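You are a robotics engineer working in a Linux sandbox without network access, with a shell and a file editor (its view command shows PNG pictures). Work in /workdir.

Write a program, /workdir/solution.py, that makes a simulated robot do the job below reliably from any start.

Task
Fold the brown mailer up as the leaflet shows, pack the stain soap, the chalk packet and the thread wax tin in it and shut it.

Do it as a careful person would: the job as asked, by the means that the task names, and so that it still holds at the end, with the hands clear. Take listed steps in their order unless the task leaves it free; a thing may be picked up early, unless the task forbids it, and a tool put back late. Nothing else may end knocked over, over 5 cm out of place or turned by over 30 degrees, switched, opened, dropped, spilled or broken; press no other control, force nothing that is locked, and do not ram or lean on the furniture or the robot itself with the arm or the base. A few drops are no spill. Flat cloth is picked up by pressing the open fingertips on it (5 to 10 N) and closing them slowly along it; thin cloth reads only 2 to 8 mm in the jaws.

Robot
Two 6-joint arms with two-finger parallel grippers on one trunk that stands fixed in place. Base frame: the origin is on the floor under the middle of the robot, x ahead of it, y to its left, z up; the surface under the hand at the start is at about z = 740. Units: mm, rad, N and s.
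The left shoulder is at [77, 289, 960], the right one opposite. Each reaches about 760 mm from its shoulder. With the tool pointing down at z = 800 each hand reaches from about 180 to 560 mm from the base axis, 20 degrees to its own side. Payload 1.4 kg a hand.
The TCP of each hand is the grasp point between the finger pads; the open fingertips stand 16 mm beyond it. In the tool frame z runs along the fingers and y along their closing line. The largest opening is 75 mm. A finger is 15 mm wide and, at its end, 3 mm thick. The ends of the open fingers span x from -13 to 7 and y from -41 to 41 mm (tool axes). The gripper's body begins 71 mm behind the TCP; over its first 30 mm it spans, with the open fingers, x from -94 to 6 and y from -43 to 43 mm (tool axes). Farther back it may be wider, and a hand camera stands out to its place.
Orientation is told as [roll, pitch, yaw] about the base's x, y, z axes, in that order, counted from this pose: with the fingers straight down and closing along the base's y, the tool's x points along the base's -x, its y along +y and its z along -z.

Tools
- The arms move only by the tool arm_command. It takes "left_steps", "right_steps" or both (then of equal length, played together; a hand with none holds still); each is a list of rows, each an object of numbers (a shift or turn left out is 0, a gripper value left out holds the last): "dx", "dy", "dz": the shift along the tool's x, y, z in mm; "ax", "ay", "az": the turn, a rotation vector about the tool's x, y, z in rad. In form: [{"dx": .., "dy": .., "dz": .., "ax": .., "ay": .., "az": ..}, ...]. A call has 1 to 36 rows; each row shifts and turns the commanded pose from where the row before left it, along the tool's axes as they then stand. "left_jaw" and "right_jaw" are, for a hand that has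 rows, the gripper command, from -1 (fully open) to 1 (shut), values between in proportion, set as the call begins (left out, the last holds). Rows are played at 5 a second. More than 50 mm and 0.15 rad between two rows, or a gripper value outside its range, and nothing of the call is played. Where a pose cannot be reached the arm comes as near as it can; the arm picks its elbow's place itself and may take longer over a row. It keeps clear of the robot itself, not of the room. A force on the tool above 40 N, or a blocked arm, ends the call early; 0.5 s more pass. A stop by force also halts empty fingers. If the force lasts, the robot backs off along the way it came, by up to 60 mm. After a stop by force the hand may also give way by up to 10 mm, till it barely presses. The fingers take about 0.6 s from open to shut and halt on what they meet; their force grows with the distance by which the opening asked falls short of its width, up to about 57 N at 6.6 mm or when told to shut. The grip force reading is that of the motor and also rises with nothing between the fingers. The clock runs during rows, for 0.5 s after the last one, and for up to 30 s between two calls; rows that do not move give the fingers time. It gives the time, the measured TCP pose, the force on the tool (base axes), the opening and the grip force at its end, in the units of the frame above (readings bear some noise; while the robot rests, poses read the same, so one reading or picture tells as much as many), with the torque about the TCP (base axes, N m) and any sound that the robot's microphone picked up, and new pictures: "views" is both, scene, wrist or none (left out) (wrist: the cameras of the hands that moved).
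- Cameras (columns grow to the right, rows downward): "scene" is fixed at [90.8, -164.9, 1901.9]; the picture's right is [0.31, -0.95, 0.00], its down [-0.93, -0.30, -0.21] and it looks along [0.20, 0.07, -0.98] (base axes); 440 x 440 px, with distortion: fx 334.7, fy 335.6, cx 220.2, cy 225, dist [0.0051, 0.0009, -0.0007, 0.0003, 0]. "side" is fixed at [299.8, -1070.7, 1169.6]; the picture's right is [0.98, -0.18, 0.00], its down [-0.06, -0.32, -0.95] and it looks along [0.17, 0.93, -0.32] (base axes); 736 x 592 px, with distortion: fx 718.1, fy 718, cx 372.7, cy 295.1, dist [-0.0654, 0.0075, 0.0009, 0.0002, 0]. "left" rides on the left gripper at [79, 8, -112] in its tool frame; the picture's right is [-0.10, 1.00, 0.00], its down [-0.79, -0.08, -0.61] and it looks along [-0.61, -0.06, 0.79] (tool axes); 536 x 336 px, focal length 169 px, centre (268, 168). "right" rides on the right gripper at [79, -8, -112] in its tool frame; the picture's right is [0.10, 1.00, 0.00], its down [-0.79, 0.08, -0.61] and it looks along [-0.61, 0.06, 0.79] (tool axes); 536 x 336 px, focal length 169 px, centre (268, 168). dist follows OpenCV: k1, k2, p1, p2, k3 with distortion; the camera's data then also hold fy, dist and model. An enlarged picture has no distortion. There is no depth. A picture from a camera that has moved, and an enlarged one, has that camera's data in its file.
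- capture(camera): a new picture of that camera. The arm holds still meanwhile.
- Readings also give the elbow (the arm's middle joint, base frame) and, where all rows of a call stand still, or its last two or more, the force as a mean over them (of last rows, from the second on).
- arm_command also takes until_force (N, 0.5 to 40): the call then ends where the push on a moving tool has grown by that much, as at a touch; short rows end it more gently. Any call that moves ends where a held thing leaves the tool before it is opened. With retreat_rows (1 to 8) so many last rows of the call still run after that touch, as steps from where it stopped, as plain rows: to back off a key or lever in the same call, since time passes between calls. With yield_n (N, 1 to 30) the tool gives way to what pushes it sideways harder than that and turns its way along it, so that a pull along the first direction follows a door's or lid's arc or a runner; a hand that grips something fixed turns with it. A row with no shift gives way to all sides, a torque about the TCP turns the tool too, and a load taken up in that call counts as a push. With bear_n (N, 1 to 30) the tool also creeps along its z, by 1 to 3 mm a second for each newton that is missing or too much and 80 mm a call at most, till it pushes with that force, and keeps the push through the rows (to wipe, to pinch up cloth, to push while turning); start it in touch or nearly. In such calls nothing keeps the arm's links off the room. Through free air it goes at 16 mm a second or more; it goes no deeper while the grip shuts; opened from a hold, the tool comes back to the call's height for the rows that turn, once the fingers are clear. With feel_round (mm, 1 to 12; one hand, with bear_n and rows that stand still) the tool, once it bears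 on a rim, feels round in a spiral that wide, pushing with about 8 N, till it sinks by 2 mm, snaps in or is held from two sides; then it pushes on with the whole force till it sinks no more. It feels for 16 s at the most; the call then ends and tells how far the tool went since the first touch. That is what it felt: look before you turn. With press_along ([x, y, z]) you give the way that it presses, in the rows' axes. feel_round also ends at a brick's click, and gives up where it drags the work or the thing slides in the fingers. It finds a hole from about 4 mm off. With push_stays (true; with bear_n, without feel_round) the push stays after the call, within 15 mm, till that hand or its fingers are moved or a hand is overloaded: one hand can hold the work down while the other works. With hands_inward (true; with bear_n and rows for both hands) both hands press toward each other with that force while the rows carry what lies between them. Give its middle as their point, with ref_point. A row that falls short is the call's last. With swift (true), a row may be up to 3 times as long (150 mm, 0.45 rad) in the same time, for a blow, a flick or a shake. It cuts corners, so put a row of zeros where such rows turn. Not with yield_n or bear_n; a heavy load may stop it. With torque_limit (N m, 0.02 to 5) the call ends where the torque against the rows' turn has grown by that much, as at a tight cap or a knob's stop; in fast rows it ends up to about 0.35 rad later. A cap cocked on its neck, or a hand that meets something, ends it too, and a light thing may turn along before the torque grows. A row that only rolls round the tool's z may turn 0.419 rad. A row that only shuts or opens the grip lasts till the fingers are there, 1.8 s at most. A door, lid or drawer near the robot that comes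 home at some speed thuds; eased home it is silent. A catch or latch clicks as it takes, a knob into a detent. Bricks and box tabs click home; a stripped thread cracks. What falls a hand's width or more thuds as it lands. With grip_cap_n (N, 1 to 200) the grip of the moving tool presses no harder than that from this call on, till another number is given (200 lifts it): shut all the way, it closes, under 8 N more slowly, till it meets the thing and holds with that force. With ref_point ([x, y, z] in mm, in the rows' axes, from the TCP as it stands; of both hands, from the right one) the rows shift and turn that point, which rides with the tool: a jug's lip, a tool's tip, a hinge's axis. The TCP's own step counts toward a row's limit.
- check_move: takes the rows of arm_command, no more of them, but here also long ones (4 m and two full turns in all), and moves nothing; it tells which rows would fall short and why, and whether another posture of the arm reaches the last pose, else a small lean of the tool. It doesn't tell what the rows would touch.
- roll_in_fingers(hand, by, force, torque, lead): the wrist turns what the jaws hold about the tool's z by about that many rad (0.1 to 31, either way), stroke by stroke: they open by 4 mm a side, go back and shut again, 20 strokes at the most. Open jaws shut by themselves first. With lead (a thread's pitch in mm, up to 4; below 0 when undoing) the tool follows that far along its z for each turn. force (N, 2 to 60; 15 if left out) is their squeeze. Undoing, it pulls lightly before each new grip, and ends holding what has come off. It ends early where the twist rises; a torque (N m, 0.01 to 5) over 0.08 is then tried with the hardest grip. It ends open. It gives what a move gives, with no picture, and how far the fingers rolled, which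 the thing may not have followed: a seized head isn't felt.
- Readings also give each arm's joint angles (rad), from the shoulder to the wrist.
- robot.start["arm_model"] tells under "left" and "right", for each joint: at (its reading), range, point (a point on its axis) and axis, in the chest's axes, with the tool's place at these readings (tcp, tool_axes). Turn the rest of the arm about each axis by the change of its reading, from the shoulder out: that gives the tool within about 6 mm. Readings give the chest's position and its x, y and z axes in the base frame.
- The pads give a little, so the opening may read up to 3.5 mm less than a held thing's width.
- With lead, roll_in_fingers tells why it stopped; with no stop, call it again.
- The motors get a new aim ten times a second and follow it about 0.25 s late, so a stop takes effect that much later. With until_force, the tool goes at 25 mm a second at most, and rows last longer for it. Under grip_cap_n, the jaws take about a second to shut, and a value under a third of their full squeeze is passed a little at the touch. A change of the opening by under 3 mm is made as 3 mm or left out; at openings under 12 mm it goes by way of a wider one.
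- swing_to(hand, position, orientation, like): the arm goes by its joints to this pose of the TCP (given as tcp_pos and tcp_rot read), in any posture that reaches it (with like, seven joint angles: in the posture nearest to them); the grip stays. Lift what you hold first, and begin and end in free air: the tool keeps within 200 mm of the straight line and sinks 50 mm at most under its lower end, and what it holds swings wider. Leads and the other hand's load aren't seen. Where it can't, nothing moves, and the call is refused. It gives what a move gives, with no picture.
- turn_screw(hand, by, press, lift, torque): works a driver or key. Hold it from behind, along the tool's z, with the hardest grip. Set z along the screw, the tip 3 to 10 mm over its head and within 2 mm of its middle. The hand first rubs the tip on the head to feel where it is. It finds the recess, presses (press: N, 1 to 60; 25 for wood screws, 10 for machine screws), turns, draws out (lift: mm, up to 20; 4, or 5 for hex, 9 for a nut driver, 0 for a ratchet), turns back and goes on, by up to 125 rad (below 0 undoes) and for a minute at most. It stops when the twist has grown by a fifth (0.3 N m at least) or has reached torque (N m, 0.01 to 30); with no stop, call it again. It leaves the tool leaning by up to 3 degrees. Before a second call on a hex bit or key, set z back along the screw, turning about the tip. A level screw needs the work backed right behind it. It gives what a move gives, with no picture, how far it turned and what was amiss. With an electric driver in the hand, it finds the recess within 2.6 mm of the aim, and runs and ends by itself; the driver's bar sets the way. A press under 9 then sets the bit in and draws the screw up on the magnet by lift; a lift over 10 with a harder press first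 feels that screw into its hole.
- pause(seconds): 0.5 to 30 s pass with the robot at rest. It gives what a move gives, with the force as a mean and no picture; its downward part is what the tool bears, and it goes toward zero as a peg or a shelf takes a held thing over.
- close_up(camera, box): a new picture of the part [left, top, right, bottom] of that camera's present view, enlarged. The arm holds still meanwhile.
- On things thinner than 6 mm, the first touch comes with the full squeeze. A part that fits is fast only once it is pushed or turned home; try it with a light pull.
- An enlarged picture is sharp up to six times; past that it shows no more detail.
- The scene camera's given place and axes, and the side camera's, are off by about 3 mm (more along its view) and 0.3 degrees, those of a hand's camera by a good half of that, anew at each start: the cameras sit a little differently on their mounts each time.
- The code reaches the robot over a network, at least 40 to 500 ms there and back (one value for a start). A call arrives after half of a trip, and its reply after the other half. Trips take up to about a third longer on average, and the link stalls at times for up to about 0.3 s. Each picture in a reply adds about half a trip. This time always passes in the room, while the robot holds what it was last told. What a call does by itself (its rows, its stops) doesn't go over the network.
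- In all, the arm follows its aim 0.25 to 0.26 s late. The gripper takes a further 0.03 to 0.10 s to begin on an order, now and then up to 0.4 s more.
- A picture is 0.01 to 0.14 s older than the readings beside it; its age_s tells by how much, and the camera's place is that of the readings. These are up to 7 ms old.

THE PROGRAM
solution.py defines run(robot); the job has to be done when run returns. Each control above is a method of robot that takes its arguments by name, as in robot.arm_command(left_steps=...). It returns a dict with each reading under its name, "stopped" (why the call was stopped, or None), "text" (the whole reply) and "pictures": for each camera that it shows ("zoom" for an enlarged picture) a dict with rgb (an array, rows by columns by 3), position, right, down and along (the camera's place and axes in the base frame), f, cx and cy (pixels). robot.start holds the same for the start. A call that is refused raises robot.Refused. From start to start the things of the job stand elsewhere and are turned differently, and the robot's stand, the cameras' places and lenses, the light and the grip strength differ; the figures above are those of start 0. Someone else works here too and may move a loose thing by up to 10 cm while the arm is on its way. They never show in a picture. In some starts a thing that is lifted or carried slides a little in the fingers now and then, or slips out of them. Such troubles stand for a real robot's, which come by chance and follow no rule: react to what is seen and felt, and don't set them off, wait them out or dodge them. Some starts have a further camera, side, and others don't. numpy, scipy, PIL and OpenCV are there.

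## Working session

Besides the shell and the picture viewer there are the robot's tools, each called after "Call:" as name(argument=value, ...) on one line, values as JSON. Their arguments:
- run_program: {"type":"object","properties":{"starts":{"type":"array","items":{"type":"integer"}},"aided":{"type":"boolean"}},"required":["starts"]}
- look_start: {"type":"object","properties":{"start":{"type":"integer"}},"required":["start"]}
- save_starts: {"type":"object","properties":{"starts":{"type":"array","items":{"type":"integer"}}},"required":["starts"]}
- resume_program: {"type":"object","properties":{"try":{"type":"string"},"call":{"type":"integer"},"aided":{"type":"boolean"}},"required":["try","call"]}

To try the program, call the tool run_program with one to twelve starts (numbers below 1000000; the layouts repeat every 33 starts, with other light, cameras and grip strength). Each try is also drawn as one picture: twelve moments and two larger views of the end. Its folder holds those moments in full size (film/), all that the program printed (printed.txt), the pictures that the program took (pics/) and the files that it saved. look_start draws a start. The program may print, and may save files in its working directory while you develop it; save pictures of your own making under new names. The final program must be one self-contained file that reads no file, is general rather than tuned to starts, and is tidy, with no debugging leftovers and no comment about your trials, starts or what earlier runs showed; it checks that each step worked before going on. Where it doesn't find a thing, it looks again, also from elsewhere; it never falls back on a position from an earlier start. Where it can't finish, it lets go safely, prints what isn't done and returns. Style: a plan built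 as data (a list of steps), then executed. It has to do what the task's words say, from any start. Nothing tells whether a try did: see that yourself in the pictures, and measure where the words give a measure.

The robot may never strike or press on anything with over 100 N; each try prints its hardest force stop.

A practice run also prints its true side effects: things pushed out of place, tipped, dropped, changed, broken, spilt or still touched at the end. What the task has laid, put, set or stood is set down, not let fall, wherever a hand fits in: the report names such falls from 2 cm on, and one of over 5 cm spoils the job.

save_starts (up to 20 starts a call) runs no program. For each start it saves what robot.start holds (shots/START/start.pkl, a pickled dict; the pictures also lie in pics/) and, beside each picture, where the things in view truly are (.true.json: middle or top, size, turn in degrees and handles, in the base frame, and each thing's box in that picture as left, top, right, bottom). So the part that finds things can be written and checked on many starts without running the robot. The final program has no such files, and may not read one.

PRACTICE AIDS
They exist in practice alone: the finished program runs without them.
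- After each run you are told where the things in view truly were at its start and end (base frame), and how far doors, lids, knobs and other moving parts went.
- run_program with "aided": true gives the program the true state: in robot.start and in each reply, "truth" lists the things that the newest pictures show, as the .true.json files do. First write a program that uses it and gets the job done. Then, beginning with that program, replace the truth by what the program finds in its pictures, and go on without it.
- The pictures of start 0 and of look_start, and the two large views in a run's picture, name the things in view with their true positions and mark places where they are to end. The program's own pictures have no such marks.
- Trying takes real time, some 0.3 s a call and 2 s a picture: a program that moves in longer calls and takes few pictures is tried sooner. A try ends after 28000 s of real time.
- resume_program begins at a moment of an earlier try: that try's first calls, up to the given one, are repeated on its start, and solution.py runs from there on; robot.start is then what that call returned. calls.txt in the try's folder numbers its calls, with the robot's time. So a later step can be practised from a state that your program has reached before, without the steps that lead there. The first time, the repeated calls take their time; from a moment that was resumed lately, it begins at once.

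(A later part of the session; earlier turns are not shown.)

```bash
cd /workdir && cat src/30_vision.py src/32_shape.py
```

```text
# ---------------------------------------------------------------- pictures

class View:
    """A picture with its camera."""

    def __init__(self, picture, pose=None):
        self.rgb = picture["rgb"]
        self.focal = vec(picture["f"], picture.get("fy", picture["f"]))
        self.centre = vec(picture["cx"], picture["cy"]) - 0.5
        self.dist = picture.get("dist")
        u, _, v = np.linalg.svd(np.array([picture[k] for k in ("right", "down", "along")], float).T)
        self.pose = pose or Pose(picture["position"], u @ v)
        self.smooth = cv2.GaussianBlur(self.rgb.astype(np.float32), (0, 0), 0.7)

    def project(self, points, pose=None):
        d = (pose or self.pose).inverse()(points)
        xy = d[..., :2] / np.maximum(d[..., 2:], 1)
        if self.dist is not None:
            k1, k2, p1, p2, k3 = self.dist
            x, y = xy[..., 0], xy[..., 1]
            r2 = np.minimum(x * x + y * y, 2)
            k = 1 + k1 * r2 + k2 * r2 ** 2 + k3 * r2 ** 3
            xy = np.stack([x * k + 2 * p1 * x * y + p2 * (r2 + 2 * x * x),
                           y * k + p1 * (r2 + 2 * y * y) + 2 * p2 * x * y], -1)
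        return xy * self.focal + self.centre

    def inside(self, uv, margin=4):
        h, w = self.rgb.shape[:2]
        return ((uv > margin) & (uv < vec(w, h) - 1 - margin)).all(-1)

    def sample(self, uv, image=None):
        uv = uv.astype(np.float32)
        return cv2.remap(self.smooth if image is None else image, uv[..., 0], uv[..., 1], cv2.INTER_LINEAR)


def chroma(rgb):
    """Log ratios of red and of blue to green."""
    logs = np.log(rgb + 4.0)
    return logs[..., 0] - logs[..., 1], logs[..., 2] - logs[..., 1]


def is_card(rgb):
    red, blue = chroma(rgb)
    glare = np.clip((rgb[..., 1] - 200) / 400, 0, 0.11)
    return (red > -0.03) & (red < 0.36) & (blue < glare - 0.12) & (blue > -0.6) & (rgb[..., 1] > 28)


def is_cloth(rgb):
    red, blue = chroma(rgb)
    return (red < -0.25) & (blue < -0.1) & (red < blue)


class TableMap:
    """A picture laid out on a level plane; rows run along x and columns along y."""

    def __init__(self, view, height, cell, low=(60, -760), high=(1000, 760)):
        self.cell, self.low = cell, vec(*low)
        xs, ys = np.meshgrid(*(np.arange(a, b, cell) for a, b in zip(low, high)), indexing="ij")
        self.points = np.stack([xs, ys, np.full_like(xs, height)], -1).astype(float)
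        uv = view.project(self.points)
        self.rgb, self.seen = view.sample(uv), view.inside(uv, 1)

    def cells(self, points):
        """(column, row) of points."""
        return ((np.asarray(points)[..., :2] - self.low) / self.cell)[..., ::-1]


def corners(name, pose, height):
    return pose([(x, y, height) for x, y in PANELS[name][3]])


def search_mailer(view, near, angles, turning, reach):
    """The mailer's rough pose, within so many degrees and mm of another, and the share of it that is seen as card."""
    plan, eye = TableMap(view, TABLE + CARD, 5.0, near.p[:2] - 375 - reach, near.p[:2] + 376 + reach), view.pose.p
    evidence = (plan.seen * (is_card(plan.rgb) - 1.0 * is_cloth(plan.rgb))).astype(np.float32)
    best = (-np.inf, None, 0)
    for yaw in near.yaw + np.arange(-turning, turning + 1, 4):
        shape = np.zeros((151, 151), np.uint8)
        for name, pose in panel_poses(on_table(*near.p[:2], yaw), angles).items():
            rays = corners(name, pose, CARD) - eye
            shadow = eye + rays * (TABLE + CARD - eye[2]) / rays[:, 2:]
            cv2.fillPoly(shape, [np.round((plan.cells(shadow) - reach / plan.cell) * 16).astype(np.int32)], 1, shift=4)
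        template = 2.0 * shape - cv2.dilate(shape, np.ones((9, 9), np.uint8))
        _, score, _, (col, row) = cv2.minMaxLoc(cv2.matchTemplate(evidence, template.astype(np.float32), cv2.TM_CCORR))
        if score > best[0]:
            share = (evidence[row:row + 151, col:col + 151][shape > 0] > 0).mean()
            best = (score, on_table(*plan.points[row + 75, col + 75, :2], yaw), share)
    return best[1:]


def image_normals(view, points, normals, tangents):
    uv = view.project(points)
    t = view.project(points + tangents) - uv
    n = np.stack([-t[:, 1], t[:, 0]], 1) / (np.linalg.norm(t, axis=1)[:, None] + 1e-9)
    return uv, n * np.sign(((view.project(points + normals) - uv) * n).sum(1))[:, None]


def peak_offsets(strength, steps):
    """Place and height of each row's peak."""
    i = np.clip(strength.argmax(1), 1, strength.shape[1] - 2)
    a, b, c = (strength[np.arange(len(i)), i + k] for k in (-1, 0, 1))
    return steps[i] + (steps[1] - steps[0]) * np.clip(0.5 * (a - c) / np.minimum(a - 2 * b + c, -1e-3), -1, 1), b


def fit_to_blank(view, blank, reach, spread=(15, 0.1)):
    """Move the view's camera till the flat blank's rim lies on its picture.

    Returns the number of rim points that agree and the information matrix of the camera's pose.
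    """
    points, normals = blank(BLANK_RIM[0]), BLANK_RIM[1] @ blank.r.T
    start, scale = view.pose, np.repeat(spread, 3)
    for span in [r for r in (25, 18, 12, 8, 5, 3, 2, 2) if r <= reach]:
        uv, n = image_normals(view, points, normals, np.cross(normals, Z))
        steps = np.arange(-span - 3, span + 3.01, 0.5)
        profile = view.sample(uv[:, None] + steps[None, :, None] * n[:, None])
        border = is_card(profile[:, :-12]) & is_cloth(profile[:, 12:])
        offset, height = peak_offsets((profile[:, 5:-7, 0] - profile[:, 7:-5, 0]) * border, steps[6:-6])
        ok = (height > 5) & view.inside(uv) & (view.pose.inverse()(points)[:, 2] > 20)
        found = (uv + offset[:, None] * n)[ok]

        def misses(twist):
            pose = view.pose.nudged(twist)
            return np.r_[((view.project(points[ok], pose) - found) * n[ok]).sum(1), start.twist_to(pose) / scale]

        fit = least_squares(misses, np.zeros(6), loss="cauchy", f_scale=max(0.4, span / 5),
                            x_scale=np.repeat((300, 1), 3))
        view.pose = view.pose.nudged(fit.x)
    return int((np.abs(fit.fun[:-6]) < 0.6).sum()), fit.jac.T @ fit.jac


RIMS = {name: rim_samples(panel[3], 5) for name, panel in PANELS.items()}


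def silhouette(view, poses):
    mask = np.zeros(view.rgb.shape[:2], np.uint8)
    for name, pose in poses.items():
        for height in (0, CARD / 2, CARD):
            uv = np.clip(view.project(corners(name, pose, height)), -4000, 4000)
            cv2.fillPoly(mask, [np.round(uv * 16).astype(np.int32)], 1, shift=4)
    return mask


def outline_points(view, poses):
    """The points of the panels' rims that bound the mailer's picture: panel -> (points, picture normals)."""
    mask, found = silhouette(view, poses), {}
    for name, (points, normals) in RIMS.items():
        pose = poses[name]
        uv, n = image_normals(view, pose(points), normals @ pose.r.T, np.cross(normals, Z) @ pose.r.T)
        upper = view.project(pose(points + CARD * Z))
        top = ((upper - uv) * n).sum(1) > 0
        uv = np.where(top[:, None], upper, uv)
        free = view.inside(uv) & ~view.sample(uv[:, None] + vec(2.5, 5)[:, None] * n[:, None], mask).any(1)
        if free.any():
            found[name] = ((points + top[:, None] * CARD * Z)[free], n[free])
    return found


def border_offsets(view, uv, n, span):
    """How far along the normals card meets cloth, and where it does so at all."""
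    steps = np.arange(-span - 3, span + 3.01, 0.5)
    profile = view.sample(uv[:, None] + steps[None, :, None] * n[:, None])
    border = is_card(profile[:, :-12]) & is_cloth(profile[:, 12:])
    offset, height = peak_offsets((profile[:, 5:-7, 0] - profile[:, 7:-5, 0]) * border, steps[6:-6])
    return offset, (height > 5) & view.inside(uv)


def fit_mailer(view, box, angles, loose):
    """The pose near the given one at which the mailer's outline lies on the picture, its loose creases giving way."""
    def state(x):
        return on_table(*x[:3]), {**angles, **dict(zip(loose, x[3:]))}

    x = first = np.r_[box.p[:2], box.yaw, [angles.get(name, 0) for name in loose]]
    for span in (18, 12, 8, 5, 3, 2):
        rim = outline_points(view, panel_poses(*state(x)))
        n = np.concatenate([normals for _, normals in rim.values()])

        def places(x):
            poses = panel_poses(*state(x))
            return view.project(np.concatenate([poses[name](points) for name, (points, _) in rim.items()]))

        uv = places(x)
        offset, ok = border_offsets(view, uv, n, span)
        found = uv + offset[:, None] * n
        fit = least_squares(lambda x: np.r_[((places(x) - found) * n).sum(1)[ok], (x - first) / 20], x,
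                            loss="cauchy", f_scale=max(0.5, span / 5), max_nfev=8)
        x = fit.x
    return state(x)[0]


class Witness:
    """Judges how well a shape of the mailer explains one picture: by card and cloth, and by the panels' edges."""

    FLAT = np.zeros((500, 520), np.int8) - 1
    for number, panel in enumerate(PANELS.values()):
        cv2.fillPoly(FLAT, [np.round(np.array(panel[3]) + (260, 160)).astype(np.int32)], number)
    OWNER = np.concatenate([np.full(len(points[::2]), i) for i, (points, _) in enumerate(RIMS.values())])
    POINTS, NORMALS = (np.concatenate([rim[k][::2] for rim in RIMS.values()]) for k in (0, 1))

    def __init__(self, view, box, slack=3):
        self.view = view
        pixel = view.pose.inverse()(box.p + 50 * Z)[2] / view.focal[0]
        cloth = is_cloth(view.smooth)
        table = cv2.morphologyEx(cloth.astype(np.uint8), cv2.MORPH_OPEN, np.ones((5, 5)))
        if table.any():
            cv2.fillConvexPoly(table, cv2.convexHull(cv2.findNonZero(table)), 1)
        self.region = (table * is_card(view.smooth) - 1.0 * cloth).astype(np.float32) * pixel ** 2
        light = np.log(cv2.GaussianBlur(view.smooth[..., 0], (0, 0), 0.5 / pixel) + 30)
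        dx, dy = (cv2.Sobel(light, cv2.CV_32F, *order, scale=1 / 8 / pixel) for order in ((1, 0), (0, 1)))
        self.edges = []
        for angle in np.arange(12) * np.pi / 12:
            across, lengthwise = (np.abs(dx * np.cos(a) + dy * np.sin(a)) for a in (angle, angle + np.pi / 2))
            strength = np.clip((across - 0.5 * lengthwise) / 0.06, 0, 1).astype(np.float32)
            wide = cv2.dilate(strength, np.ones((int(slack / pixel) // 2 * 2 + 1,) * 2))
            self.edges.append(cv2.GaussianBlur(wide, (0, 0), slack / pixel / 2))
        self.edges = np.array(self.edges)

    def score(self, poses):
        view = self.view
        p, r = np.array([pose.p for pose in poses.values()]), np.array([pose.r for pose in poses.values()])
        points = np.einsum("nij,nj->ni", r[self.OWNER], self.POINTS + CARD / 2 * Z) + p[self.OWNER]
        tangents = np.einsum("nij,nj->ni", r[self.OWNER], np.cross(self.NORMALS, Z))
        eye = (view.pose.p - p)[:, None] @ r
        rays = (points - view.pose.p) @ r
        t = (CARD / 2 - eye[..., 2]) / (rays[..., 2] + 1e-9)
        cells = np.clip(eye[..., :2] + t[..., None] * rays[..., :2] + (260, 160), 0, (519, 499)).astype(int)
        hidden = ((self.FLAT[cells[..., 1], cells[..., 0]] == np.arange(len(p))[:, None]) & (t > 0) & (t < 0.994)).any(0)
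        uv = view.project(points)
        seen = view.inside(uv) & ~hidden
        du, dv = (view.project(points + tangents) - uv)[seen].T
        across = np.round(np.arctan2(du, -dv) * 12 / np.pi).astype(int) % 12
        edges = self.edges[across, *np.round(uv[seen]).astype(int).T[::-1]]
        return (edges - 0.45).sum() + self.region[silhouette(view, poses) > 0].sum() / 150


def merit(witnesses, box, angles, expected):
    """How well a pose and a shape explain the pictures; of equally good shapes, the one nearest to the expected wins."""
    poses = panel_poses(box, angles)
    return sum(w.score(poses) for w in witnesses) - sum(min(abs(angles[n] - expected[n]), 40) for n in PANELS) / 12


def possible(angles, name):
    """Whether a crease can stand at its angle: only what is lifted off the table can bend backwards."""
    parent = PANELS[name][0]
    lifted = name in ("lid", "tuck") or "ear" in name and angles[parent] > 45
    return (-36 if lifted else -3) <= angles[name] <= 120 and angles["floor"] <= max(angles["back"], 0) + 3


def fit_creases(witnesses, box, angles, expected, loose):
    """The angles of the loose creases that best explain the pictures."""
    turns = [{"floor": 1, "back": 1}] * ("floor" in loose) + [{name: 1} for name in loose]
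    turns += [{PANELS[name][0]: 1, name: -1} for name in loose if PANELS[name][0] in loose]
    for steps in (np.arange(-120, 121, 5), np.arange(-15, 16, 2.5), np.arange(-3, 4)):
        for turning in turns:
            trials = [{**angles, **{n: angles[n] + step * sign for n, sign in turning.items()}} for step in steps]
            angles = max((t for t in trials if all(possible(t, n) for n in turning)),
                         key=lambda t: merit(witnesses, box, t, expected), default=angles)
    return angles


def fit_shape(views, boxes, expected, loose):
    """The mailer's pose and shape, from the best of several first guesses at its pose. The overhead view comes first."""
    witnesses, fits = [Witness(view, boxes[0]) for view in views], []
    for box in boxes:
        angles = expected
        for _ in range(3):
            angles, before = fit_creases(witnesses, box, angles, expected, loose), box
            box = fit_mailer(views[0], before, angles, loose)
            if apart(box, before) < 2:
                break
        fits.append((box, angles))
    return max(fits, key=lambda fit: merit(witnesses, *fit, expected))
```

```bash
cd /workdir && cat src/35_find.py src/40_arm.py
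```

```text
def item_from_outline(item, hull, eye):
    """The pose of a thing whose picture, laid on the plane of its top, has this outline; and the error in size."""
    yaw = cv2.minAreaRect(hull.astype(np.float32))[2]
    spread = (eye[2] - TABLE) / (eye[2] - TABLE - item.height)
    fits = []
    for yaw in (yaw, yaw + 90):
        middle, error = np.zeros(2), 0
        for axis, size in zip(turn(Z, yaw)[:2, :2].T, (item.length, item.width)):
            low, high, foot = (hull @ axis).min(), (hull @ axis).max(), eye[:2] @ axis
            if foot < low:
                place, low = high - size / 2, foot + (low - foot) * spread
            elif foot > high:
                place, high = low + size / 2, foot + (high - foot) * spread
            else:
                place = (low + high) / 2
            middle, error = middle + place * axis, error + (high - low - size) ** 2
        fits.append((on_table(*middle, yaw), np.sqrt(error)))
    return min(fits, key=lambda fit: fit[1])


def find_item(view, item, low, high, tolerance=16):
    """The pose of a thing that lies flat between two corners, or None."""
    plan = TableMap(view, TABLE + item.height, 1.0, low, high)
    red, blue = chroma(plan.rgb)
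    mask = (red > item.red[0]) & (red < item.red[1]) & (blue > item.blue[0]) & (blue < item.blue[1]) & plan.seen
    mask = cv2.morphologyEx(mask.astype(np.uint8), cv2.MORPH_OPEN, np.ones((5, 5), np.uint8))
    mask = cv2.morphologyEx(mask, cv2.MORPH_CLOSE, np.ones((11, 11), np.uint8))
    white = (np.abs(red) < 0.1) & (np.abs(blue) < 0.12) & (plan.rgb[..., 1] > 140)
    found = [(None, tolerance)]
    for contour in cv2.findContours(mask, cv2.RETR_EXTERNAL, cv2.CHAIN_APPROX_SIMPLE)[0]:
        hull = cv2.convexHull(contour)
        ring = np.zeros_like(mask)
        if cv2.contourArea(hull) > 900 and white[cv2.polylines(ring, [hull], True, 1, 14) > mask].mean() < 0.35:
            found.append(item_from_outline(item, hull[:, 0, ::-1] + plan.low, view.pose.p))
    return min(found, key=lambda fit: fit[1])[0]


class Table:
    """The cloth's extent as far as it is seen, and how far each place is from the robot's column and from what stands at the back."""

    SIZE = (705, 1200)

    def __init__(self, view, blank):
        self.plan = plan = TableMap(view, TABLE, 5.0, (-100, -800), (1100, 800))
        cloth = is_cloth(plan.rgb) & plan.seen
        xs, ys = plan.points[cloth.sum(1) > 25, 0, 0], plan.points[0, cloth.sum(0) > 25, 1]
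        if not (len(xs) and len(ys)):
            raise Failed("the table is not in the picture")
        self.low, self.high = vec(xs[0], ys[0]), vec(xs[-1], ys[-1])
        card = cv2.dilate(view.sample(view.project(plan.points), silhouette(view, panel_poses(blank, {}))), np.ones((7, 7))) > 0
        behind = (plan.points[..., 0] > self.low[0] + 330) & (self.inset(plan.points) > 10)
        taken = cv2.morphologyEx((plan.seen & behind & ~cloth & ~card).astype(np.uint8), cv2.MORPH_OPEN, np.ones((4, 4)))
        _, labels, stats, _ = cv2.connectedComponentsWithStats(taken)
        taken = (taken > 0) & (stats[labels, cv2.CC_STAT_AREA] * plan.cell ** 2 > 6000)
        taken |= np.linalg.norm(plan.points[..., :2], axis=-1) < 100
        self.distances = cv2.distanceTransform((~taken).astype(np.uint8), cv2.DIST_L2, 5) * plan.cell

    def search(self, view, item):
        """Look for a thing wherever the table may reach and the camera sees it steeply enough."""
        foot, reach = view.pose.p[:2], 1.2 * (view.pose.p[2] - TABLE)
        low, high = np.minimum(self.low, self.high - self.SIZE), np.maximum(self.high, self.low + self.SIZE)
        return find_item(view, item, np.maximum(low, foot - reach), np.minimum(high, foot + reach))

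    def inset(self, points):
        """How far points lie inside the table's edges."""
        return np.minimum(points[..., :2] - self.low, self.high - points[..., :2]).min(-1)

    def room(self, points):
        cells = np.clip(np.round(self.plan.cells(points)), 0, np.array(self.distances.shape[::-1]) - 1).astype(int)
        return self.distances[cells[..., 1], cells[..., 0]]


# ---------------------------------------------------------------- the arms

TIP = Pose((0, 0, 16))
DOWN = np.diag([-1.0, 1.0, -1.0])
JOINTS = [0, 1, 3, 4, 5, 6]
# a hand's camera, palm and wrist as balls, each with the upper front corner of the space round the robot's beam that it must not enter
BULK = [((79, 0, -128), 2, (190, 440, 885)), ((-44, 0, -105), 50, (190, 440, 950)), ((-44, 0, -212), 53, (190, 440, 885))]


def berth(tip):
    """How many mm a hand at this pose stays off the robot's beam."""
    return min(np.linalg.norm(np.maximum(np.abs(tip(part)) - corner, 0)) - radius for part, radius, corner in BULK)


class Arm:
    """One arm's kinematics, its calibration and what it was last told.

    Poses are those of the point between the fingertips.
    """

    PLAY = np.radians([0.23, 0.07, 0.03, 0.05, 0.09, 0.07])
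    SAG = np.radians([0, 0.04, 0.05, 0.6, 1.05, 0])
    STIFFNESS = vec(80, 80, 80, 10, 10, 10)
    # joint zeros, base shift, base tilt, camera shift, camera turn, extra sag
    SPREAD = np.r_[0.02, 0.02, 0.02, 0.04, 0.04, 0.04, 12, 8, 5, 0.01, 0.025, [1.7] * 3, [0.004] * 3, 0.001, 0.005]

    def __init__(self, name, start):
        self.name = name
        model = start["arm_model"][name]
        self.zero = np.array(model["at"])[JOINTS]
        self.low, self.high = np.array(model["range"])[JOINTS].T
        chest = Pose(start["chest position"], np.array(start["chest axes"]).T)
        self.points = chest(np.array(model["point"])[JOINTS])
        self.axes = np.array([unit(chest.r @ a) for a in np.array(model["axis"])[JOINTS]])
        u, _, v = np.linalg.svd(np.array(model["tool_axes"]).T)
        self.home = chest * Pose(model["tcp"], u @ v) * TIP
        self.errors = np.zeros(len(self.SPREAD))
        self.sightings = []
        self.read(start)
        self.mount = self.nominal(self.q).inverse() * View(start["pictures"][name]).pose
        self.stand()

    def stand(self):
        """Take the arm as it stands for what it is told."""
        self.aim, self.sent = self.q.copy(), self.q.copy()
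        self.way, self.trim, self.push = np.zeros((3, 6))
        self.goal = self.pose()

    def read(self, reply):
        self.q = np.array(reply[self.name + "_joint angles"])[JOINTS]
        self.width = reply[self.name + "_grip_width"]
        self.force = np.array(reply[self.name + "_wrist_force"])

    def chain(self, q):
        """The tip's pose, and the joints' points and axes."""
        p, r, points, axes = np.zeros(3), np.eye(3), [], []
        for point, axis, angle in zip(self.points, self.axes, q - self.zero):
            o, a = p + r @ point, r @ axis
            step = rot(a * angle)
            p, r = o + step @ (p - o), step @ r
            points.append(o)
            axes.append(a)
        return Pose(p, r) * self.home, np.array(points), np.array(axes)

    def nominal(self, q):
        return self.chain(q)[0]

    def weight(self, q):
        """The torque of the arm's own weight on each joint."""
        tip, points, axes = self.chain(q)
        masses = np.array([(points[1] + points[2]) / 2, (points[2] + points[3]) / 2, points[4], tip((-40, 0, -126))])
        carried = np.array([[0, 0, 0, 0], [1.2, 1, 0.7, 0.8], [0, 1, 0.7, 0.8], [0, 0, 0.7, 0.8],
                            [0, 0, 0, 0.8], [0, 0, 0, 0.8]])
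        levers = carried @ masses - carried.sum(1)[:, None] * points
        return -0.00981 * (levers[:, 1] * axes[:, 0] - levers[:, 0] * axes[:, 1])

    def true(self, q, play=0, errors=None, weight=None):
        """Where the tip really is at these readings."""
        e = self.errors if errors is None else errors
        weight = self.weight(q) if weight is None else weight
        sag = (self.SAG + vec(0, e[17], 0, e[18], 0, 0)) * weight
        tip = self.nominal(q + e[:6] + sag - self.PLAY * play)
        tilt = rot(vec(e[9], e[10], 0))
        return Pose(self.points[0] + e[6:9] + tilt @ (tip.p - self.points[0]), tilt @ tip.r)

    def play(self):
        return np.clip((self.sent - self.q) / vec(0.004, 0.01, 0.01, 0.01, 0.01, 0.01), -1, 1)

    def strain(self):
        """The torque that each joint surely puts on the world, beyond its friction."""
        lag, drag = self.sent - self.q, self.drag(self.q)
        return self.STIFFNESS * (lag - np.clip(lag, -drag, drag))

    def pose(self):
        return self.true(self.q, self.play(), weight=self.weight(self.q) - self.strain())

    def torques(self, q, push):
        return self.jacobian(q).T @ push / 1000

    def bearable(self, q, push):
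        """As much of a push as leaves no joint so far behind its command that the arm counts as blocked."""
        return push / max(1, (np.abs(self.torques(q, push)) / self.STIFFNESS + self.drag(q)).max() / 0.155)

    def lens(self, errors=None):
        e = self.errors if errors is None else errors
        return self.mount.nudged(e[11:17])

    def jacobian(self, q):
        tip, points, axes = self.chain(q)
        return np.vstack([np.cross(axes, tip.p - points).T, axes.T])

    def solve(self, pose, q, push=np.zeros(6), free=np.ones(6)):
        """The readings near q that bring the tip nearest to a pose by the free joints, and the pose that they give."""
        weights = np.repeat((1, 30), 3)
        for _ in range(25):
            tip = self.true(q, weight=self.weight(q) - self.torques(q, push))
            step = np.linalg.lstsq(weights[:, None] * self.jacobian(q) * free, weights * tip.twist_to(pose), rcond=None)[0]
            if np.abs(step).max() < 1e-4:
                break
            q = q + step * min(1, 0.4 / np.abs(step).max())
        return q, tip

    def reach(self, pose, q, push=np.zeros(6)):
        """As `solve`, within the joints' ranges; for their sake the hand may be turned a little off the pose."""
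        low, high, free = np.maximum(self.low + 0.09, (-9, -9, 0.35, -9, -9, -9)), self.high - 0.09, np.ones(6)
        for _ in range(3):
            q, tip = self.solve(pose, q, push, free)
            inside = (low <= q + 1e-6) & (q - 1e-6 <= high)
            if inside.all() and np.linalg.norm(tip.twist_to(pose) / np.repeat((3, 0.2), 3)) < 1:
                return q, tip
            q, free = np.clip(q, low, high), free * inside
        raise Failed(f"the {self.name} hand cannot reach {pose.p.round()}")

    def slack(self, pose):
        """How many degrees the joints stay off their limits at this pose, or how many mm the hand stays off the robot's beam."""
        q, tip = self.solve(pose, self.zero)
        if np.linalg.norm(tip.p - pose.p) > 0.5:
            return -1
        return min(berth(self.nominal(q)), np.degrees(min((q - self.low).min(), (self.high - q).min(), q[2] - 0.25)))

    def drag(self, q):
        """By how much each joint trails its command for friction."""
        return np.radians([0.25, np.clip(0.175 * self.weight(q)[1] - 0.3, 0.5, 2), 0.9, 0.8, 0.85, 0.85])

    def command(self):
        """The joint command that brings the arm to rest at its aim."""
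        spring = self.torques(self.aim, self.push) / self.STIFFNESS
        return np.clip(self.aim + self.drag(self.aim) * self.way + self.trim + spring, self.low + 0.04, self.high - 0.04)

    def learn(self, lens, information):
        """Refit the calibration with one more measured pose of the hand's camera."""
        spread = 0.3 * np.linalg.inv(information) + np.diag(np.repeat((0.5, 0.0015), 3) ** 2)
        self.sightings.append((self.q, self.play(), self.weight(self.q), lens,
                               np.linalg.cholesky(np.linalg.inv(spread)).T))

        def misses(scaled):
            e = scaled * self.SPREAD
            return np.concatenate([scaled] + [w @ (self.true(q, play, e, weight) * self.lens(e)).twist_to(seen)
                                              for q, play, weight, seen, w in self.sightings])

        fit = least_squares(misses, self.errors / self.SPREAD, loss="soft_l1", f_scale=2, max_nfev=12)
        self.errors = fit.x * self.SPREAD
        self.goal = self.true(self.aim)


def between(start, waypoints, step, angle):
    """Poses from start through the waypoints, at most step mm and angle rad apart."""
    poses = []
    for goal in waypoints:
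        twist = start.twist_to(goal)
        n = max(1, int(np.ceil(max(np.linalg.norm(twist[:3]) / step, np.linalg.norm(twist[3:]) / angle) - 1e-6)))
        poses += [start.nudged(twist * (i + 1) / n) for i in range(n)]
        start = goal
    return poses


class Waypoint(namedtuple("Waypoint", "pose wrench")):
    """A pose of the fingertips, and the force and torque (N mm) that they are to put on the world there."""

    def __new__(cls, pose, force=(0, 0, 0), torque=(0, 0, 0)):
        return super().__new__(cls, pose, np.r_[force, torque].astype(float))

    def shifted(self, by):
        return Waypoint(self.pose.shifted(by))


class Body:
    """Moves the two arms and takes pictures."""

    def __init__(self, robot):
        self.robot = robot
        self.arms = {h: Arm(h, robot.start) for h in HANDS}
        self.lenses = {camera: View(robot.start["pictures"][camera]) for camera in CAMERAS}
        self.overhead = self.lenses["scene"].pose
        self.clicks = 0

    def call(self, control, **arguments):
        reply = getattr(self.robot, control)(**arguments)
        self.clicks += str(reply.get("heard")).count("click")
        return reply

    def play(self, commands, jaws=None, rest=0, **options):
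        """Send joint commands, one list for each hand that moves, as rows."""
        n = max(len(c) for c in commands.values()) + rest
        commands = {h: c + c[-1:] * (n - len(c)) for h, c in commands.items()}
        tracks = {h: [self.arms[h].nominal(q) * TIP.inverse() for q in [self.arms[h].sent] + c] for h, c in commands.items()}
        rows, sources, passed = {h: [] for h in commands}, [], {h: [self.arms[h].sent] for h in commands}
        for i in range(n):
            parts = max(len(between(t[i], [t[i + 1]], 48, 0.145)) for t in tracks.values())
            sources += [i] * parts
            for h, t in tracks.items():
                poses = [t[i].nudged(t[i].twist_to(t[i + 1]) * k / parts) for k in range(parts + 1)]
                passed[h] += list(np.linspace(passed[h][-1], commands[h][i], parts + 1)[1:])
                for a, b in zip(poses, poses[1:]):
                    step = a.inverse() * b
                    rows[h].append(dict(zip(("dx", "dy", "dz", "ax", "ay", "az"),
                                            np.r_[step.p, rotvec(step.r)].tolist())))
        grips = {h + "_jaw": float(np.clip(1 - opening / 37.5, -1, 1)) for h, opening in (jaws or {}).items()}
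        for i in range(0, len(sources), 36):
            reply = self.call("arm_command", **{h + "_steps": r[i:i + 36] for h, r in rows.items()}, **grips, **options)
            for arm in self.arms.values():
                arm.read(reply)
            let_go = re.search(r"row (\d+).*held thing left", reply["stopped"] or "")
            short = re.search(r"(left|right) hand out of reach.*?row (\d+).*?short by ([1-9][\d.]*)", reply["text"])
            if let_go:
                told, done = {h: [arm.sent] for h, arm in self.arms.items()}, sources[min(i + int(let_go[1]), len(sources)) - 1]
                for arm in self.arms.values():
                    arm.sent = arm.q.copy()
                return self.play({**told, **{h: c[done:] for h, c in commands.items()}}, jaws, 1, **options)
            if reply["stopped"]:
                for arm in self.arms.values():
                    arm.stand()
                raise Failed(f"an arm was {reply['stopped'].split(';')[0]}")
            if short:
                row = i + int(short[2])
                for h in commands:
                    length = np.linalg.norm([rows[h][row - 1][axis] for axis in ("dx", "dy", "dz")])
                    missing = min(1, float(short[3]) / (length + 0.1)) * (h == short[1])
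                    self.arms[h].stand()
                    self.arms[h].sent = passed[h][row] + missing * (passed[h][row - 1] - passed[h][row])
                raise Failed(f"the {short[1]} hand has come to the end of its reach")
        for h, c in commands.items():
            self.arms[h].sent = c[-1]

    def drive(self, plans, **options):
        """Play each hand's list of (joint angles, pose, wrench)."""
        commands = {h: [] for h in plans}
        for h, plan in plans.items():
            arm = self.arms[h]
            for q, arm.goal, arm.push in plan:
                arm.way = np.clip(arm.way + (q - arm.aim) / 0.004, -1, 1)
                arm.trim = arm.trim * np.exp(-np.abs(q - arm.aim).max() / 0.9)
                arm.aim = q
                commands[h].append(arm.command())
        self.play(commands, **options)

    def travel(self, ways, **options):
        """Take each hand by its joints through poses in free air."""
        plans = {}
        for h, waypoints in ways.items():
            arm, plans[h] = self.arms[h], []
            q = arm.aim
            for goal, _ in waypoints:
                end, goal = arm.reach(goal, arm.zero)
                n = int(np.abs(end - q).max() / 0.1) + 1
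                plans[h] += [(q + (end - q) * t, goal, np.zeros(6)) for t in np.arange(1, n + 1) / n]
                q = end
        self.drive(plans, **options)

    def move(self, ways, step=25, **options):
        """Take each hand straight from waypoint to waypoint."""
        plans = {}
        for h, waypoints in ways.items():
            arm, plans[h] = self.arms[h], []
            q, pose, push = arm.aim, arm.goal, arm.push
            for goal, force in waypoints:
                twist = pose.twist_to(goal)
                n = int(np.ceil(max(np.linalg.norm(twist[:3]) / step, np.linalg.norm(twist[3:]) / 0.1,
                                    np.linalg.norm((force - push)[:3]) / 3, 1e-3)))
                for t in np.arange(1, n + 1) / n:
                    wrench = arm.bearable(q, push + (force - push) * t)
                    q, tip = arm.reach(pose.nudged(twist * t), q, wrench)
                    plans[h].append((q, tip, wrench))
                pose, push = goal, force
        self.drive(plans, **options)

    def follow(self, hand, waypoints, step=10, gain=0.7, most=3, **options):
        """Take a hand through its waypoints, making up at each for what it missed, with at most so many newtons."""
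        arm = self.arms[hand]
        for waypoint in waypoints:
            self.move({hand: [waypoint]}, step, **options)
            lag = np.linalg.solve(arm.jacobian(arm.q), arm.pose().twist_to(arm.goal))
            limit = most * vec(0.5, 0.5, 0.4, 0.25, 0.2, 0.06) / arm.STIFFNESS + arm.drag(arm.aim)
            arm.trim = np.clip(arm.trim + gain * lag, -limit, limit)

    def anchor(self, hand):
        """Tell a hand in free air its pose outright. Rows only add to a command, which a stop or an unreached row alters."""
        arm = self.arms[hand]
        tcp = arm.nominal(arm.sent) * TIP.inverse()
        arm.read(self.call("swing_to", hand=hand, position=tcp.p.tolist(), like=np.insert(arm.sent, 2, 0).tolist(),
                           orientation=np.array(roll_pitch_yaw(tcp.r @ DOWN)).tolist()))

    def grip(self, hand, opening, rest=3, **options):
        self.play({hand: [self.arms[hand].sent]}, {hand: opening}, rest, **options)

    def camera(self, name):
        return self.overhead if name == "scene" else self.arms[name].pose() * self.arms[name].lens()

    def view(self, camera, points=None):
        """A new picture: the whole of it, or an enlarged part that holds these points."""
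        if points is None:
            reply, name = self.call("capture", camera=camera), camera
        else:
            whole = self.lenses[camera]
            uv, size = whole.project(points, self.camera(camera)), vec(*whole.rgb.shape[1::-1])
            low, high = np.clip(uv.min(0), 0, size), np.clip(uv.max(0), 0, size)
            half = np.maximum((high - low) / 2, size / 12)
            middle = np.clip((low + high) / 2, half, size - half)
            box = np.r_[middle - half, middle + half].astype(int).tolist()
            reply, name = self.call("close_up", camera=camera, box=box), "zoom"
        return View(reply["pictures"][name], self.camera(camera))
```

```bash
cd /workdir && cat src/50_job.py
```

```text
# ---------------------------------------------------------------- ways to hold the hands

def facing(yaw, lean=0, towards=0):
    """A tool orientation: fingers down and turned by yaw, then leant so that the tips lead towards an azimuth."""
    return turn(turn(Z, towards) @ -Y, lean) @ turn(Z, yaw) @ DOWN


def pointing(lean_x, lean_y, camera):
    """A tool orientation whose tips lead by these angles along x and y, with the hand's camera towards a direction."""
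    z = unit((np.tan(np.radians(lean_x)), np.tan(np.radians(lean_y)), -1))
    y = unit(np.cross(z, camera))
    return np.c_[np.cross(y, z), y, z]


def side(hand):
    """The sign of the mailer's x on a hand's side, once the mailer faces the robot."""
    return 1 if hand == "right" else -1


def other(hand):
    return HANDS[hand == "left"]


def leaning(hand, outward, backward, camera=-90):
    """`pointing` as the right hand would, with the camera towards an azimuth; the left hand's is the mirror image."""
    return pointing(side(hand) * outward, backward, turn(Z, camera) @ X * (side(hand), 1, 1))


def from_shoulder(hand, points):
    return np.asarray(points)[..., :2] - (60, -300 * side(hand))


def natural(hand, point):
    """The most upright pose in which a hand easily reaches a point."""
    out = from_shoulder(hand, point)
    return Pose(point, facing(azimuth(out), max(0, (np.linalg.norm(out) - 385) / 6.3), azimuth(out)))


def along(value, table):
    """Interpolates the row of a table whose first column has this value."""
    table = np.array(table, float)
    return [np.interp(value, table[:, 0], column) for column in table.T[1:]]


# ---------------------------------------------------------------- where the mailer goes

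MIDDLE = vec(0, 55, 0)


def _press_spots():
    polygons = [np.array(p[3], np.float32) for p in PANELS.values()]
    return np.array([(x, y, CARD) for x in range(-225, 226, 15) for y in range(-112, 300, 15)
                     if max(cv2.pointPolygonTest(g, (x, y), True) for g in polygons) > 8
                     and np.linalg.norm(BLANK_RIM[0] - (x, y, CARD), axis=1).min() > 28])


PRESS_SPOTS = _press_spots()


def slide_path(start, goal, turning):
    """Poses of the blank while it turns about its middle and that middle goes straight."""
    a, b = start(MIDDLE), goal(MIDDLE)
    n = int(max(abs(turning) / 4, np.linalg.norm(b - a) / 10)) + 1
    return [on_table(*(a + (b - a) * t)[:2], start.yaw + turning * t) * Pose(-MIDDLE) for t in np.arange(n + 1) / n]


def crowding(table, poses):
    """A cost that grows as the flat blank comes near other things."""
    rims = np.array([pose(BLANK_RIM[0][::4]) for pose in poses])
    return (np.maximum(0, 40 - table.room(rims).min(1)) ** 2).sum()


def raising_place(table):
    """Where the front and back walls are raised: askew, so that each hand reaches one, and clear of the robot's beam."""
    return min((on_table(415, y, -30) for y in range(-20, 81, 10)), key=lambda place: place.p[1] + crowding(table, [place]))


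def working_place(table):
    """Where the mailer stands for the rest of the job: square in front of the robot."""
    return on_table(np.interp(table.low[0], (150, 200, 310, 350), (375, 395, 395, 425)), 0, -90)


def plan_slide(table, start, goal):
    """The blank's best path from start to goal, straight or by way of a place with room to turn."""
    short = wrap(goal.yaw - start.yaw)
    paths = []
    for turning in [short] + [short - 360 * np.sign(short)] * int(abs(short) > 100):
        paths.append(slide_path(start, goal, turning))
        for x, y, share in product(range(0, 81, 40), range(-40, 121, 40), (0, 0.5)):
            via = on_table(max(350, table.low[0] + 110) + x, y, start.yaw + share * turning) * Pose(-MIDDLE)
            paths.append(slide_path(start, via, share * turning) + slide_path(via, goal, (1 - share) * turning)[1:])
    return min(paths, key=lambda path: crowding(table, path) + 30 * len(path))


# ---------------------------------------------------------------- the job

def sight_pose(hand, x, y, z, yaw, lean, towards):
    """A pose given for the left hand; the right hand's is the mirror image."""
    s = -side(hand)
    return Pose((x, s * y, z), facing(s * yaw, lean, s * towards))


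WATCH = (280, 250, 1040, -45, 35, -45)
ASIDE = (180, 520, 970, 30, 5, 30)


class Work:
    """What is known of the scene, and the moves that all steps share. Points are in the mailer's frame."""

    def __init__(self, robot):
        self.body = Body(robot)
        self.arms = self.body.arms
        self.box, self.table = None, None
        self.shape = dict.fromkeys(PANELS, 0)
        self.places, self.laden, self.latched = {}, set(), set()

    def park(self, sight=WATCH, hands=HANDS):
        poses = {h: sight_pose(h, *sight) for h in hands}
        ways = {h: [Waypoint(pose)] for h, pose in poses.items() if np.linalg.norm(self.arms[h].goal.p - pose.p) > 15}
        if ways:
            self.body.travel(ways, jaws=dict.fromkeys(ways, 75))
            for hand in hands:
                self.body.anchor(hand)

    def around(self, margin, flat=()):
        """Points that enclose the mailer, also if some of its creases should be flat."""
        points = [corners(name, pose, 0) for shape in (self.shape, {**self.shape, **dict.fromkeys(flat, 0)})
                  for name, pose in panel_poses(self.box, shape).items()]
        return (np.concatenate(points)[:, None] + cuboid((-margin, -margin, 0), (margin, margin, 0))).reshape(-1, 3)

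    def look(self, *creases):
        """Find the mailer and measure these creases, and those of its walls and lid that may have given way."""
        watched = [name for name in (("lid",) if self.latched else ("floor", "front", "back", "lid")) if self.shape[name]]
        watched += [name for name in PANELS if "ear" in name and PANELS[name][0] in watched]
        locked = [f"{hand} {name}" for hand in self.latched for name in ("top", "inner", "front ear", "back ear")]
        for hand in self.latched:
            self.shape.update(dict.fromkeys((*locked, f"{hand} outer", "front", "back"), 90), floor=0)
        loose = [name for name in PANELS if name in (*creases, *watched) and name not in locked]
        expected = self.box
        for sight, margin in ((WATCH, 45), (WATCH, 100), (ASIDE, 200)):
            self.park(sight)
            self.views = [self.body.view("scene", self.around(margin, creases))]
            found, share = search_mailer(self.views[0], self.box, self.shape, 44, margin + 90)
            if share > 0.5:
                moved, self.box = np.linalg.norm(found.p - self.box.p), found
                if moved < margin:
                    break
        else:
            raise Failed("the mailer is not to be seen")
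        self.box = fit_mailer(self.views[0], self.box, self.shape, loose)
        if loose:
            self.park()
            self.views += [self.body.view(hand, self.around(25, creases)) for hand in HANDS]
            guesses = [self.box, expected] if apart(self.box, expected) > 3 else [self.box]
            self.box, self.shape = fit_shape(self.views, guesses, self.shape, loose)

    def tip(self, point, r, finger=(0, 0, 0), force=(0, 0, 0)):
        """The waypoint that puts a point of the fingers at a point with a force."""
        pose, force = self.box * Pose(point, r) * Pose(-np.asarray(finger)), self.box.r @ force
        return Waypoint(pose, force, np.cross(pose.r @ finger, force))

    def panel(self, name, angles={}):
        return panel_poses(Pose(), {**self.shape, **angles})[name]

    def against(self, name, spot, angles, r, finger=(0, 0, 0), across=0, inward=0):
        """The waypoint that pushes a spot of a panel's outer face, across the panel and towards its crease."""
        pose = self.panel(name, angles)
        point = pose(spot)
        point[2] = max(point[2], 0)
        return self.tip(point, r, finger, pose.r @ (across * Z + inward * np.cross(PANELS[name][2], Z)))

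    def where(self, hand, finger=(0, 0, 0)):
        return self.box.inverse()(self.arms[hand].pose()(finger))

    def hold(self, hand, point, r, force=20):
        """Press a flat panel on the table with shut fingertips, partly along them to spare the wrist."""
        point = vec(*point, CARD)
        self.body.travel({hand: [self.tip(point - 90 * r[:, 2] + 30 * Z, r)]}, jaws={hand: 0})
        self.body.move({hand: [self.tip(point + 20 * Z, r), self.tip(point + 4 * Z, r),
                               self.tip(point, r, force=force * unit(r[:, 2] * (0.4, 0.4, 0) - Z))]}, step=15)

    def pinch(self, hand, panel, **options):
        self.body.grip(hand, 0, **options)
        if not 0.8 < self.arms[hand].width < 6:
            raise Failed(f"the {panel} is not between the fingers")

    def on_front(self, hand, angle, force=0, back=0):
        """The waypoint at which the fingers stand astride the front wall and press it on the table."""
        r = leaning(hand, -24, 90 - angle, 0)
        return self.tip(self.panel("front", {"front": angle})((58 * side(hand), -104, 1.5)) - back * r[:, 2], r, force=-force * Z)

    def pinch_front(self, hand, force):
        """Take the front wall between the fingers, set it upright and press the mailer on the table by it."""
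        gate = self.on_front(hand, 87).shifted(self.box.r @ (120 * side(hand), -15, 110))
        self.body.travel({hand: [gate, self.on_front(hand, 87, back=70)]}, jaws={hand: 44})
        self.body.follow(hand, [self.on_front(hand, 87, back=back) for back in (40, 15, 0)])
        self.pinch(hand, "front wall")
        self.body.move({hand: [self.on_front(hand, 87, force)]})
        self.shape["front"] = 87

    def withdraw(self, hand, by=90, opening=None):
        """Take the load off, open the fingers if told to, and draw back along them; or upwards, if the robot is in the way."""
        arm = self.arms[hand]
        rest, way = Waypoint(arm.goal), -by * arm.goal.r[:, 2]
        if berth(arm.nominal(arm.aim).shifted(way + 12 * Z)) < 15:
            way = by * Z
        if opening:
            self.body.move({hand: [rest]}, step=5)
            self.body.grip(hand, opening, grip_cap_n=200)
        self.body.move({hand: [rest, rest.shifted(12 * Z), rest.shifted(12 * Z + way)]}, rest=2)

    def let_go(self):
        """After a trouble: set down what is carried, take the load off both hands, free the fingers and draw them back."""
        for hand in sorted(HANDS, key=lambda h: np.linalg.norm(self.arms[h].push[:3])):
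            arm = self.arms[hand]
            if arm.goal.p[2] < TABLE + 200:
                try:
                    if hand in self.laden:
                        self.laden.discard(hand)
                        self.body.move({hand: [Waypoint(Pose((*arm.goal.p[:2], TABLE + GRASP_HEIGHT), arm.goal.r), -3 * Z)]}, 6, rest=2)
                        arm.goal = arm.pose()
                    self.withdraw(hand, 70, min(75, arm.width + 25) if 0.8 < arm.width else None)
                except (Failed, self.body.robot.Refused) as trouble:
                    print(f"The {hand} hand does not draw back freely: {trouble}.")

    def catch(self, hand, edge, inward, r, finger):
        """Set a fingertip on the table outside a flat panel's edge and slide it in; whether it met the edge."""
        edge = vec(*edge, 0)
        for gap in (5, 8, 11):
            start = edge - gap * inward
            self.body.move({hand: [self.tip(start + 25 * Z, r, finger), self.tip(start + 8 * Z, r, finger)]}, step=15)
            self.body.move({hand: [self.tip(start, r, finger), self.tip(start, r, finger, -4 * Z)]}, step=3)
            landed = self.where(hand, finger)
            goal = landed + inward * ((edge - landed) @ inward)
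            self.body.move({hand: [self.tip(landed, r, finger, 1.5 * inward - 4 * Z),
                                   self.tip(goal, r, finger, 3 * inward - 4 * Z),
                                   self.tip(goal, r, finger, 5 * inward - 4 * Z)]}, step=2, rest=1)
            caught = self.where(hand, finger)
            if (edge - landed) @ inward > -1 and (caught - edge) @ inward < 6 and caught[2] - landed[2] < 2:
                return True
            self.body.move({hand: [self.tip(caught - 12 * inward + 3 * Z, r, finger)]})
        return False


# ---- getting ready

SIGHTS = [(330, 200, 900, 0, 10, -30), (360, 120, 830, -70, 10, -60), (300, 90, 850, -120, 25, -90),
          (400, 60, 820, 20, 35, 0), (380, 0, 830, -40, 35, -100), (280, 60, 820, 40, 5, 0),
          (380, 180, 810, -20, 25, -120)]
CLOSE_SIGHTS = [(400, 150, 800, -10, 45, -85), (400, 20, 810, 80, 25, -40), (440, 90, 830, -90, 30, -30),
                (360, 60, 800, -25, 45, -35), WATCH]


def survey(work):
    """Find the blank and the table, and correct the overhead camera's pose by the blank."""
    work.park(ASIDE)
    whole = work.body.view("scene")
    rough, share = search_mailer(whole, on_table(450, 0, 0), work.shape, 180, 300)
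    if share < 0.5:
        raise Failed("the blank is not in the picture")
    view = work.body.view("scene", rough(cuboid((-270, -150, 0), (270, 330, 0))))
    given = view.pose = work.body.lenses["scene"].pose
    fit_to_blank(view, rough, 12)
    seen = given * view.pose.inverse() * rough
    middle = seen(MIDDLE)
    middle = given.p + (middle - given.p) * (TABLE - given.p[2]) / (middle[2] - given.p[2])
    work.box = on_table(*middle[:2], seen.yaw) * Pose(-MIDDLE)
    view.pose = given
    fit_to_blank(view, work.box, 5, (4, 0.005))
    whole.pose = work.body.overhead = view.pose
    work.table = Table(whole, work.box)
    found = {item: work.table.search(whole, item) for item in ITEMS}
    work.places = {item: pose for item, pose in found.items() if pose}


def calibrate(work, hand, sights):
    """Learn where a hand truly is from its camera's pictures of the flat blank."""
    arm, before = work.arms[hand], work.box
    known, errors = list(arm.sightings), arm.errors
    for pose in [sight_pose(hand, *sight) for sight in sights]:
        if arm.slack(pose) < 5:
            continue
        work.body.travel({hand: [Waypoint(pose)]}, rest=2)
        view = work.body.view(hand)
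        agree, information = fit_to_blank(view, work.box, 25 if len(arm.sightings) < 3 else 12)
        if agree > 50:
            arm.learn(view.pose, information)
    work.look()
    if apart(work.box, before) > 5:
        arm.sightings, arm.errors = known, errors
        raise Failed("the blank moved while it served as the reference")
    if len(arm.sightings) < 3:
        raise Failed(f"the {hand} hand's camera does not see the blank")


def slide_stroke(work, path):
    """Press on the flat blank with both hands and take it as far along a path as they reach."""
    tracks = np.array([pose(PRESS_SPOTS) for pose in path])
    room = {}
    for h in HANDS:
        out = np.linalg.norm(from_shoulder(h, tracks), axis=-1)
        room[h] = np.minimum.reduce([590 - out, out - 250, tracks[..., 0] - max(work.table.low[0] + 25, 300),
                                     150 - np.linalg.norm(tracks - tracks[0], axis=-1)])
    spans = np.linalg.norm(PRESS_SPOTS[:, None] - PRESS_SPOTS, axis=-1) - 200
    across = tracks[:, :, None, 1] - tracks[:, None, :, 1] - 180
    margin = np.minimum(np.minimum(room["left"][:, :, None], room["right"][:, None]), np.minimum(spans, across))
    margin = np.minimum.accumulate(margin)
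    last = int((margin.max((1, 2)) >= 0).sum()) - 1
    if last < 1:
        raise Failed("the blank is out of reach")
    ways = {h: tracks[:last + 1, i] for h, i in zip(HANDS, np.unravel_index(margin[last].argmax(), spans.shape))}

    def at(hand, point, height=0, force=(0, 0, 0)):
        return Waypoint(natural(hand, point).shifted(height * Z), force)

    work.body.travel({h: [at(h, w[0], 60)] for h, w in ways.items()}, jaws=dict.fromkeys(HANDS, 0))
    work.body.move({h: [at(h, w[0], 10), at(h, w[0], 0, -10 * Z)] for h, w in ways.items()}, step=12)
    work.body.move({h: [at(h, p, 0, 5 * unit(d) - 10 * Z) for p, d in zip(w, np.gradient(w, axis=0))]
                    for h, w in ways.items()}, step=40)
    work.body.move({h: [at(h, w[-1], 0, -8 * Z), at(h, w[-1], 5), at(h, w[-1], 60)] for h, w in ways.items()})
    work.box = path[last]


def slide_blank(work):
    goal = raising_place(work.table)
    for _ in range(12):
        if close_to(work.box, goal, 12, 3.5):
            return
        slide_stroke(work, plan_slide(work.table, work.box, goal))
        work.look()
    raise Failed("the blank does not slide into place")
```

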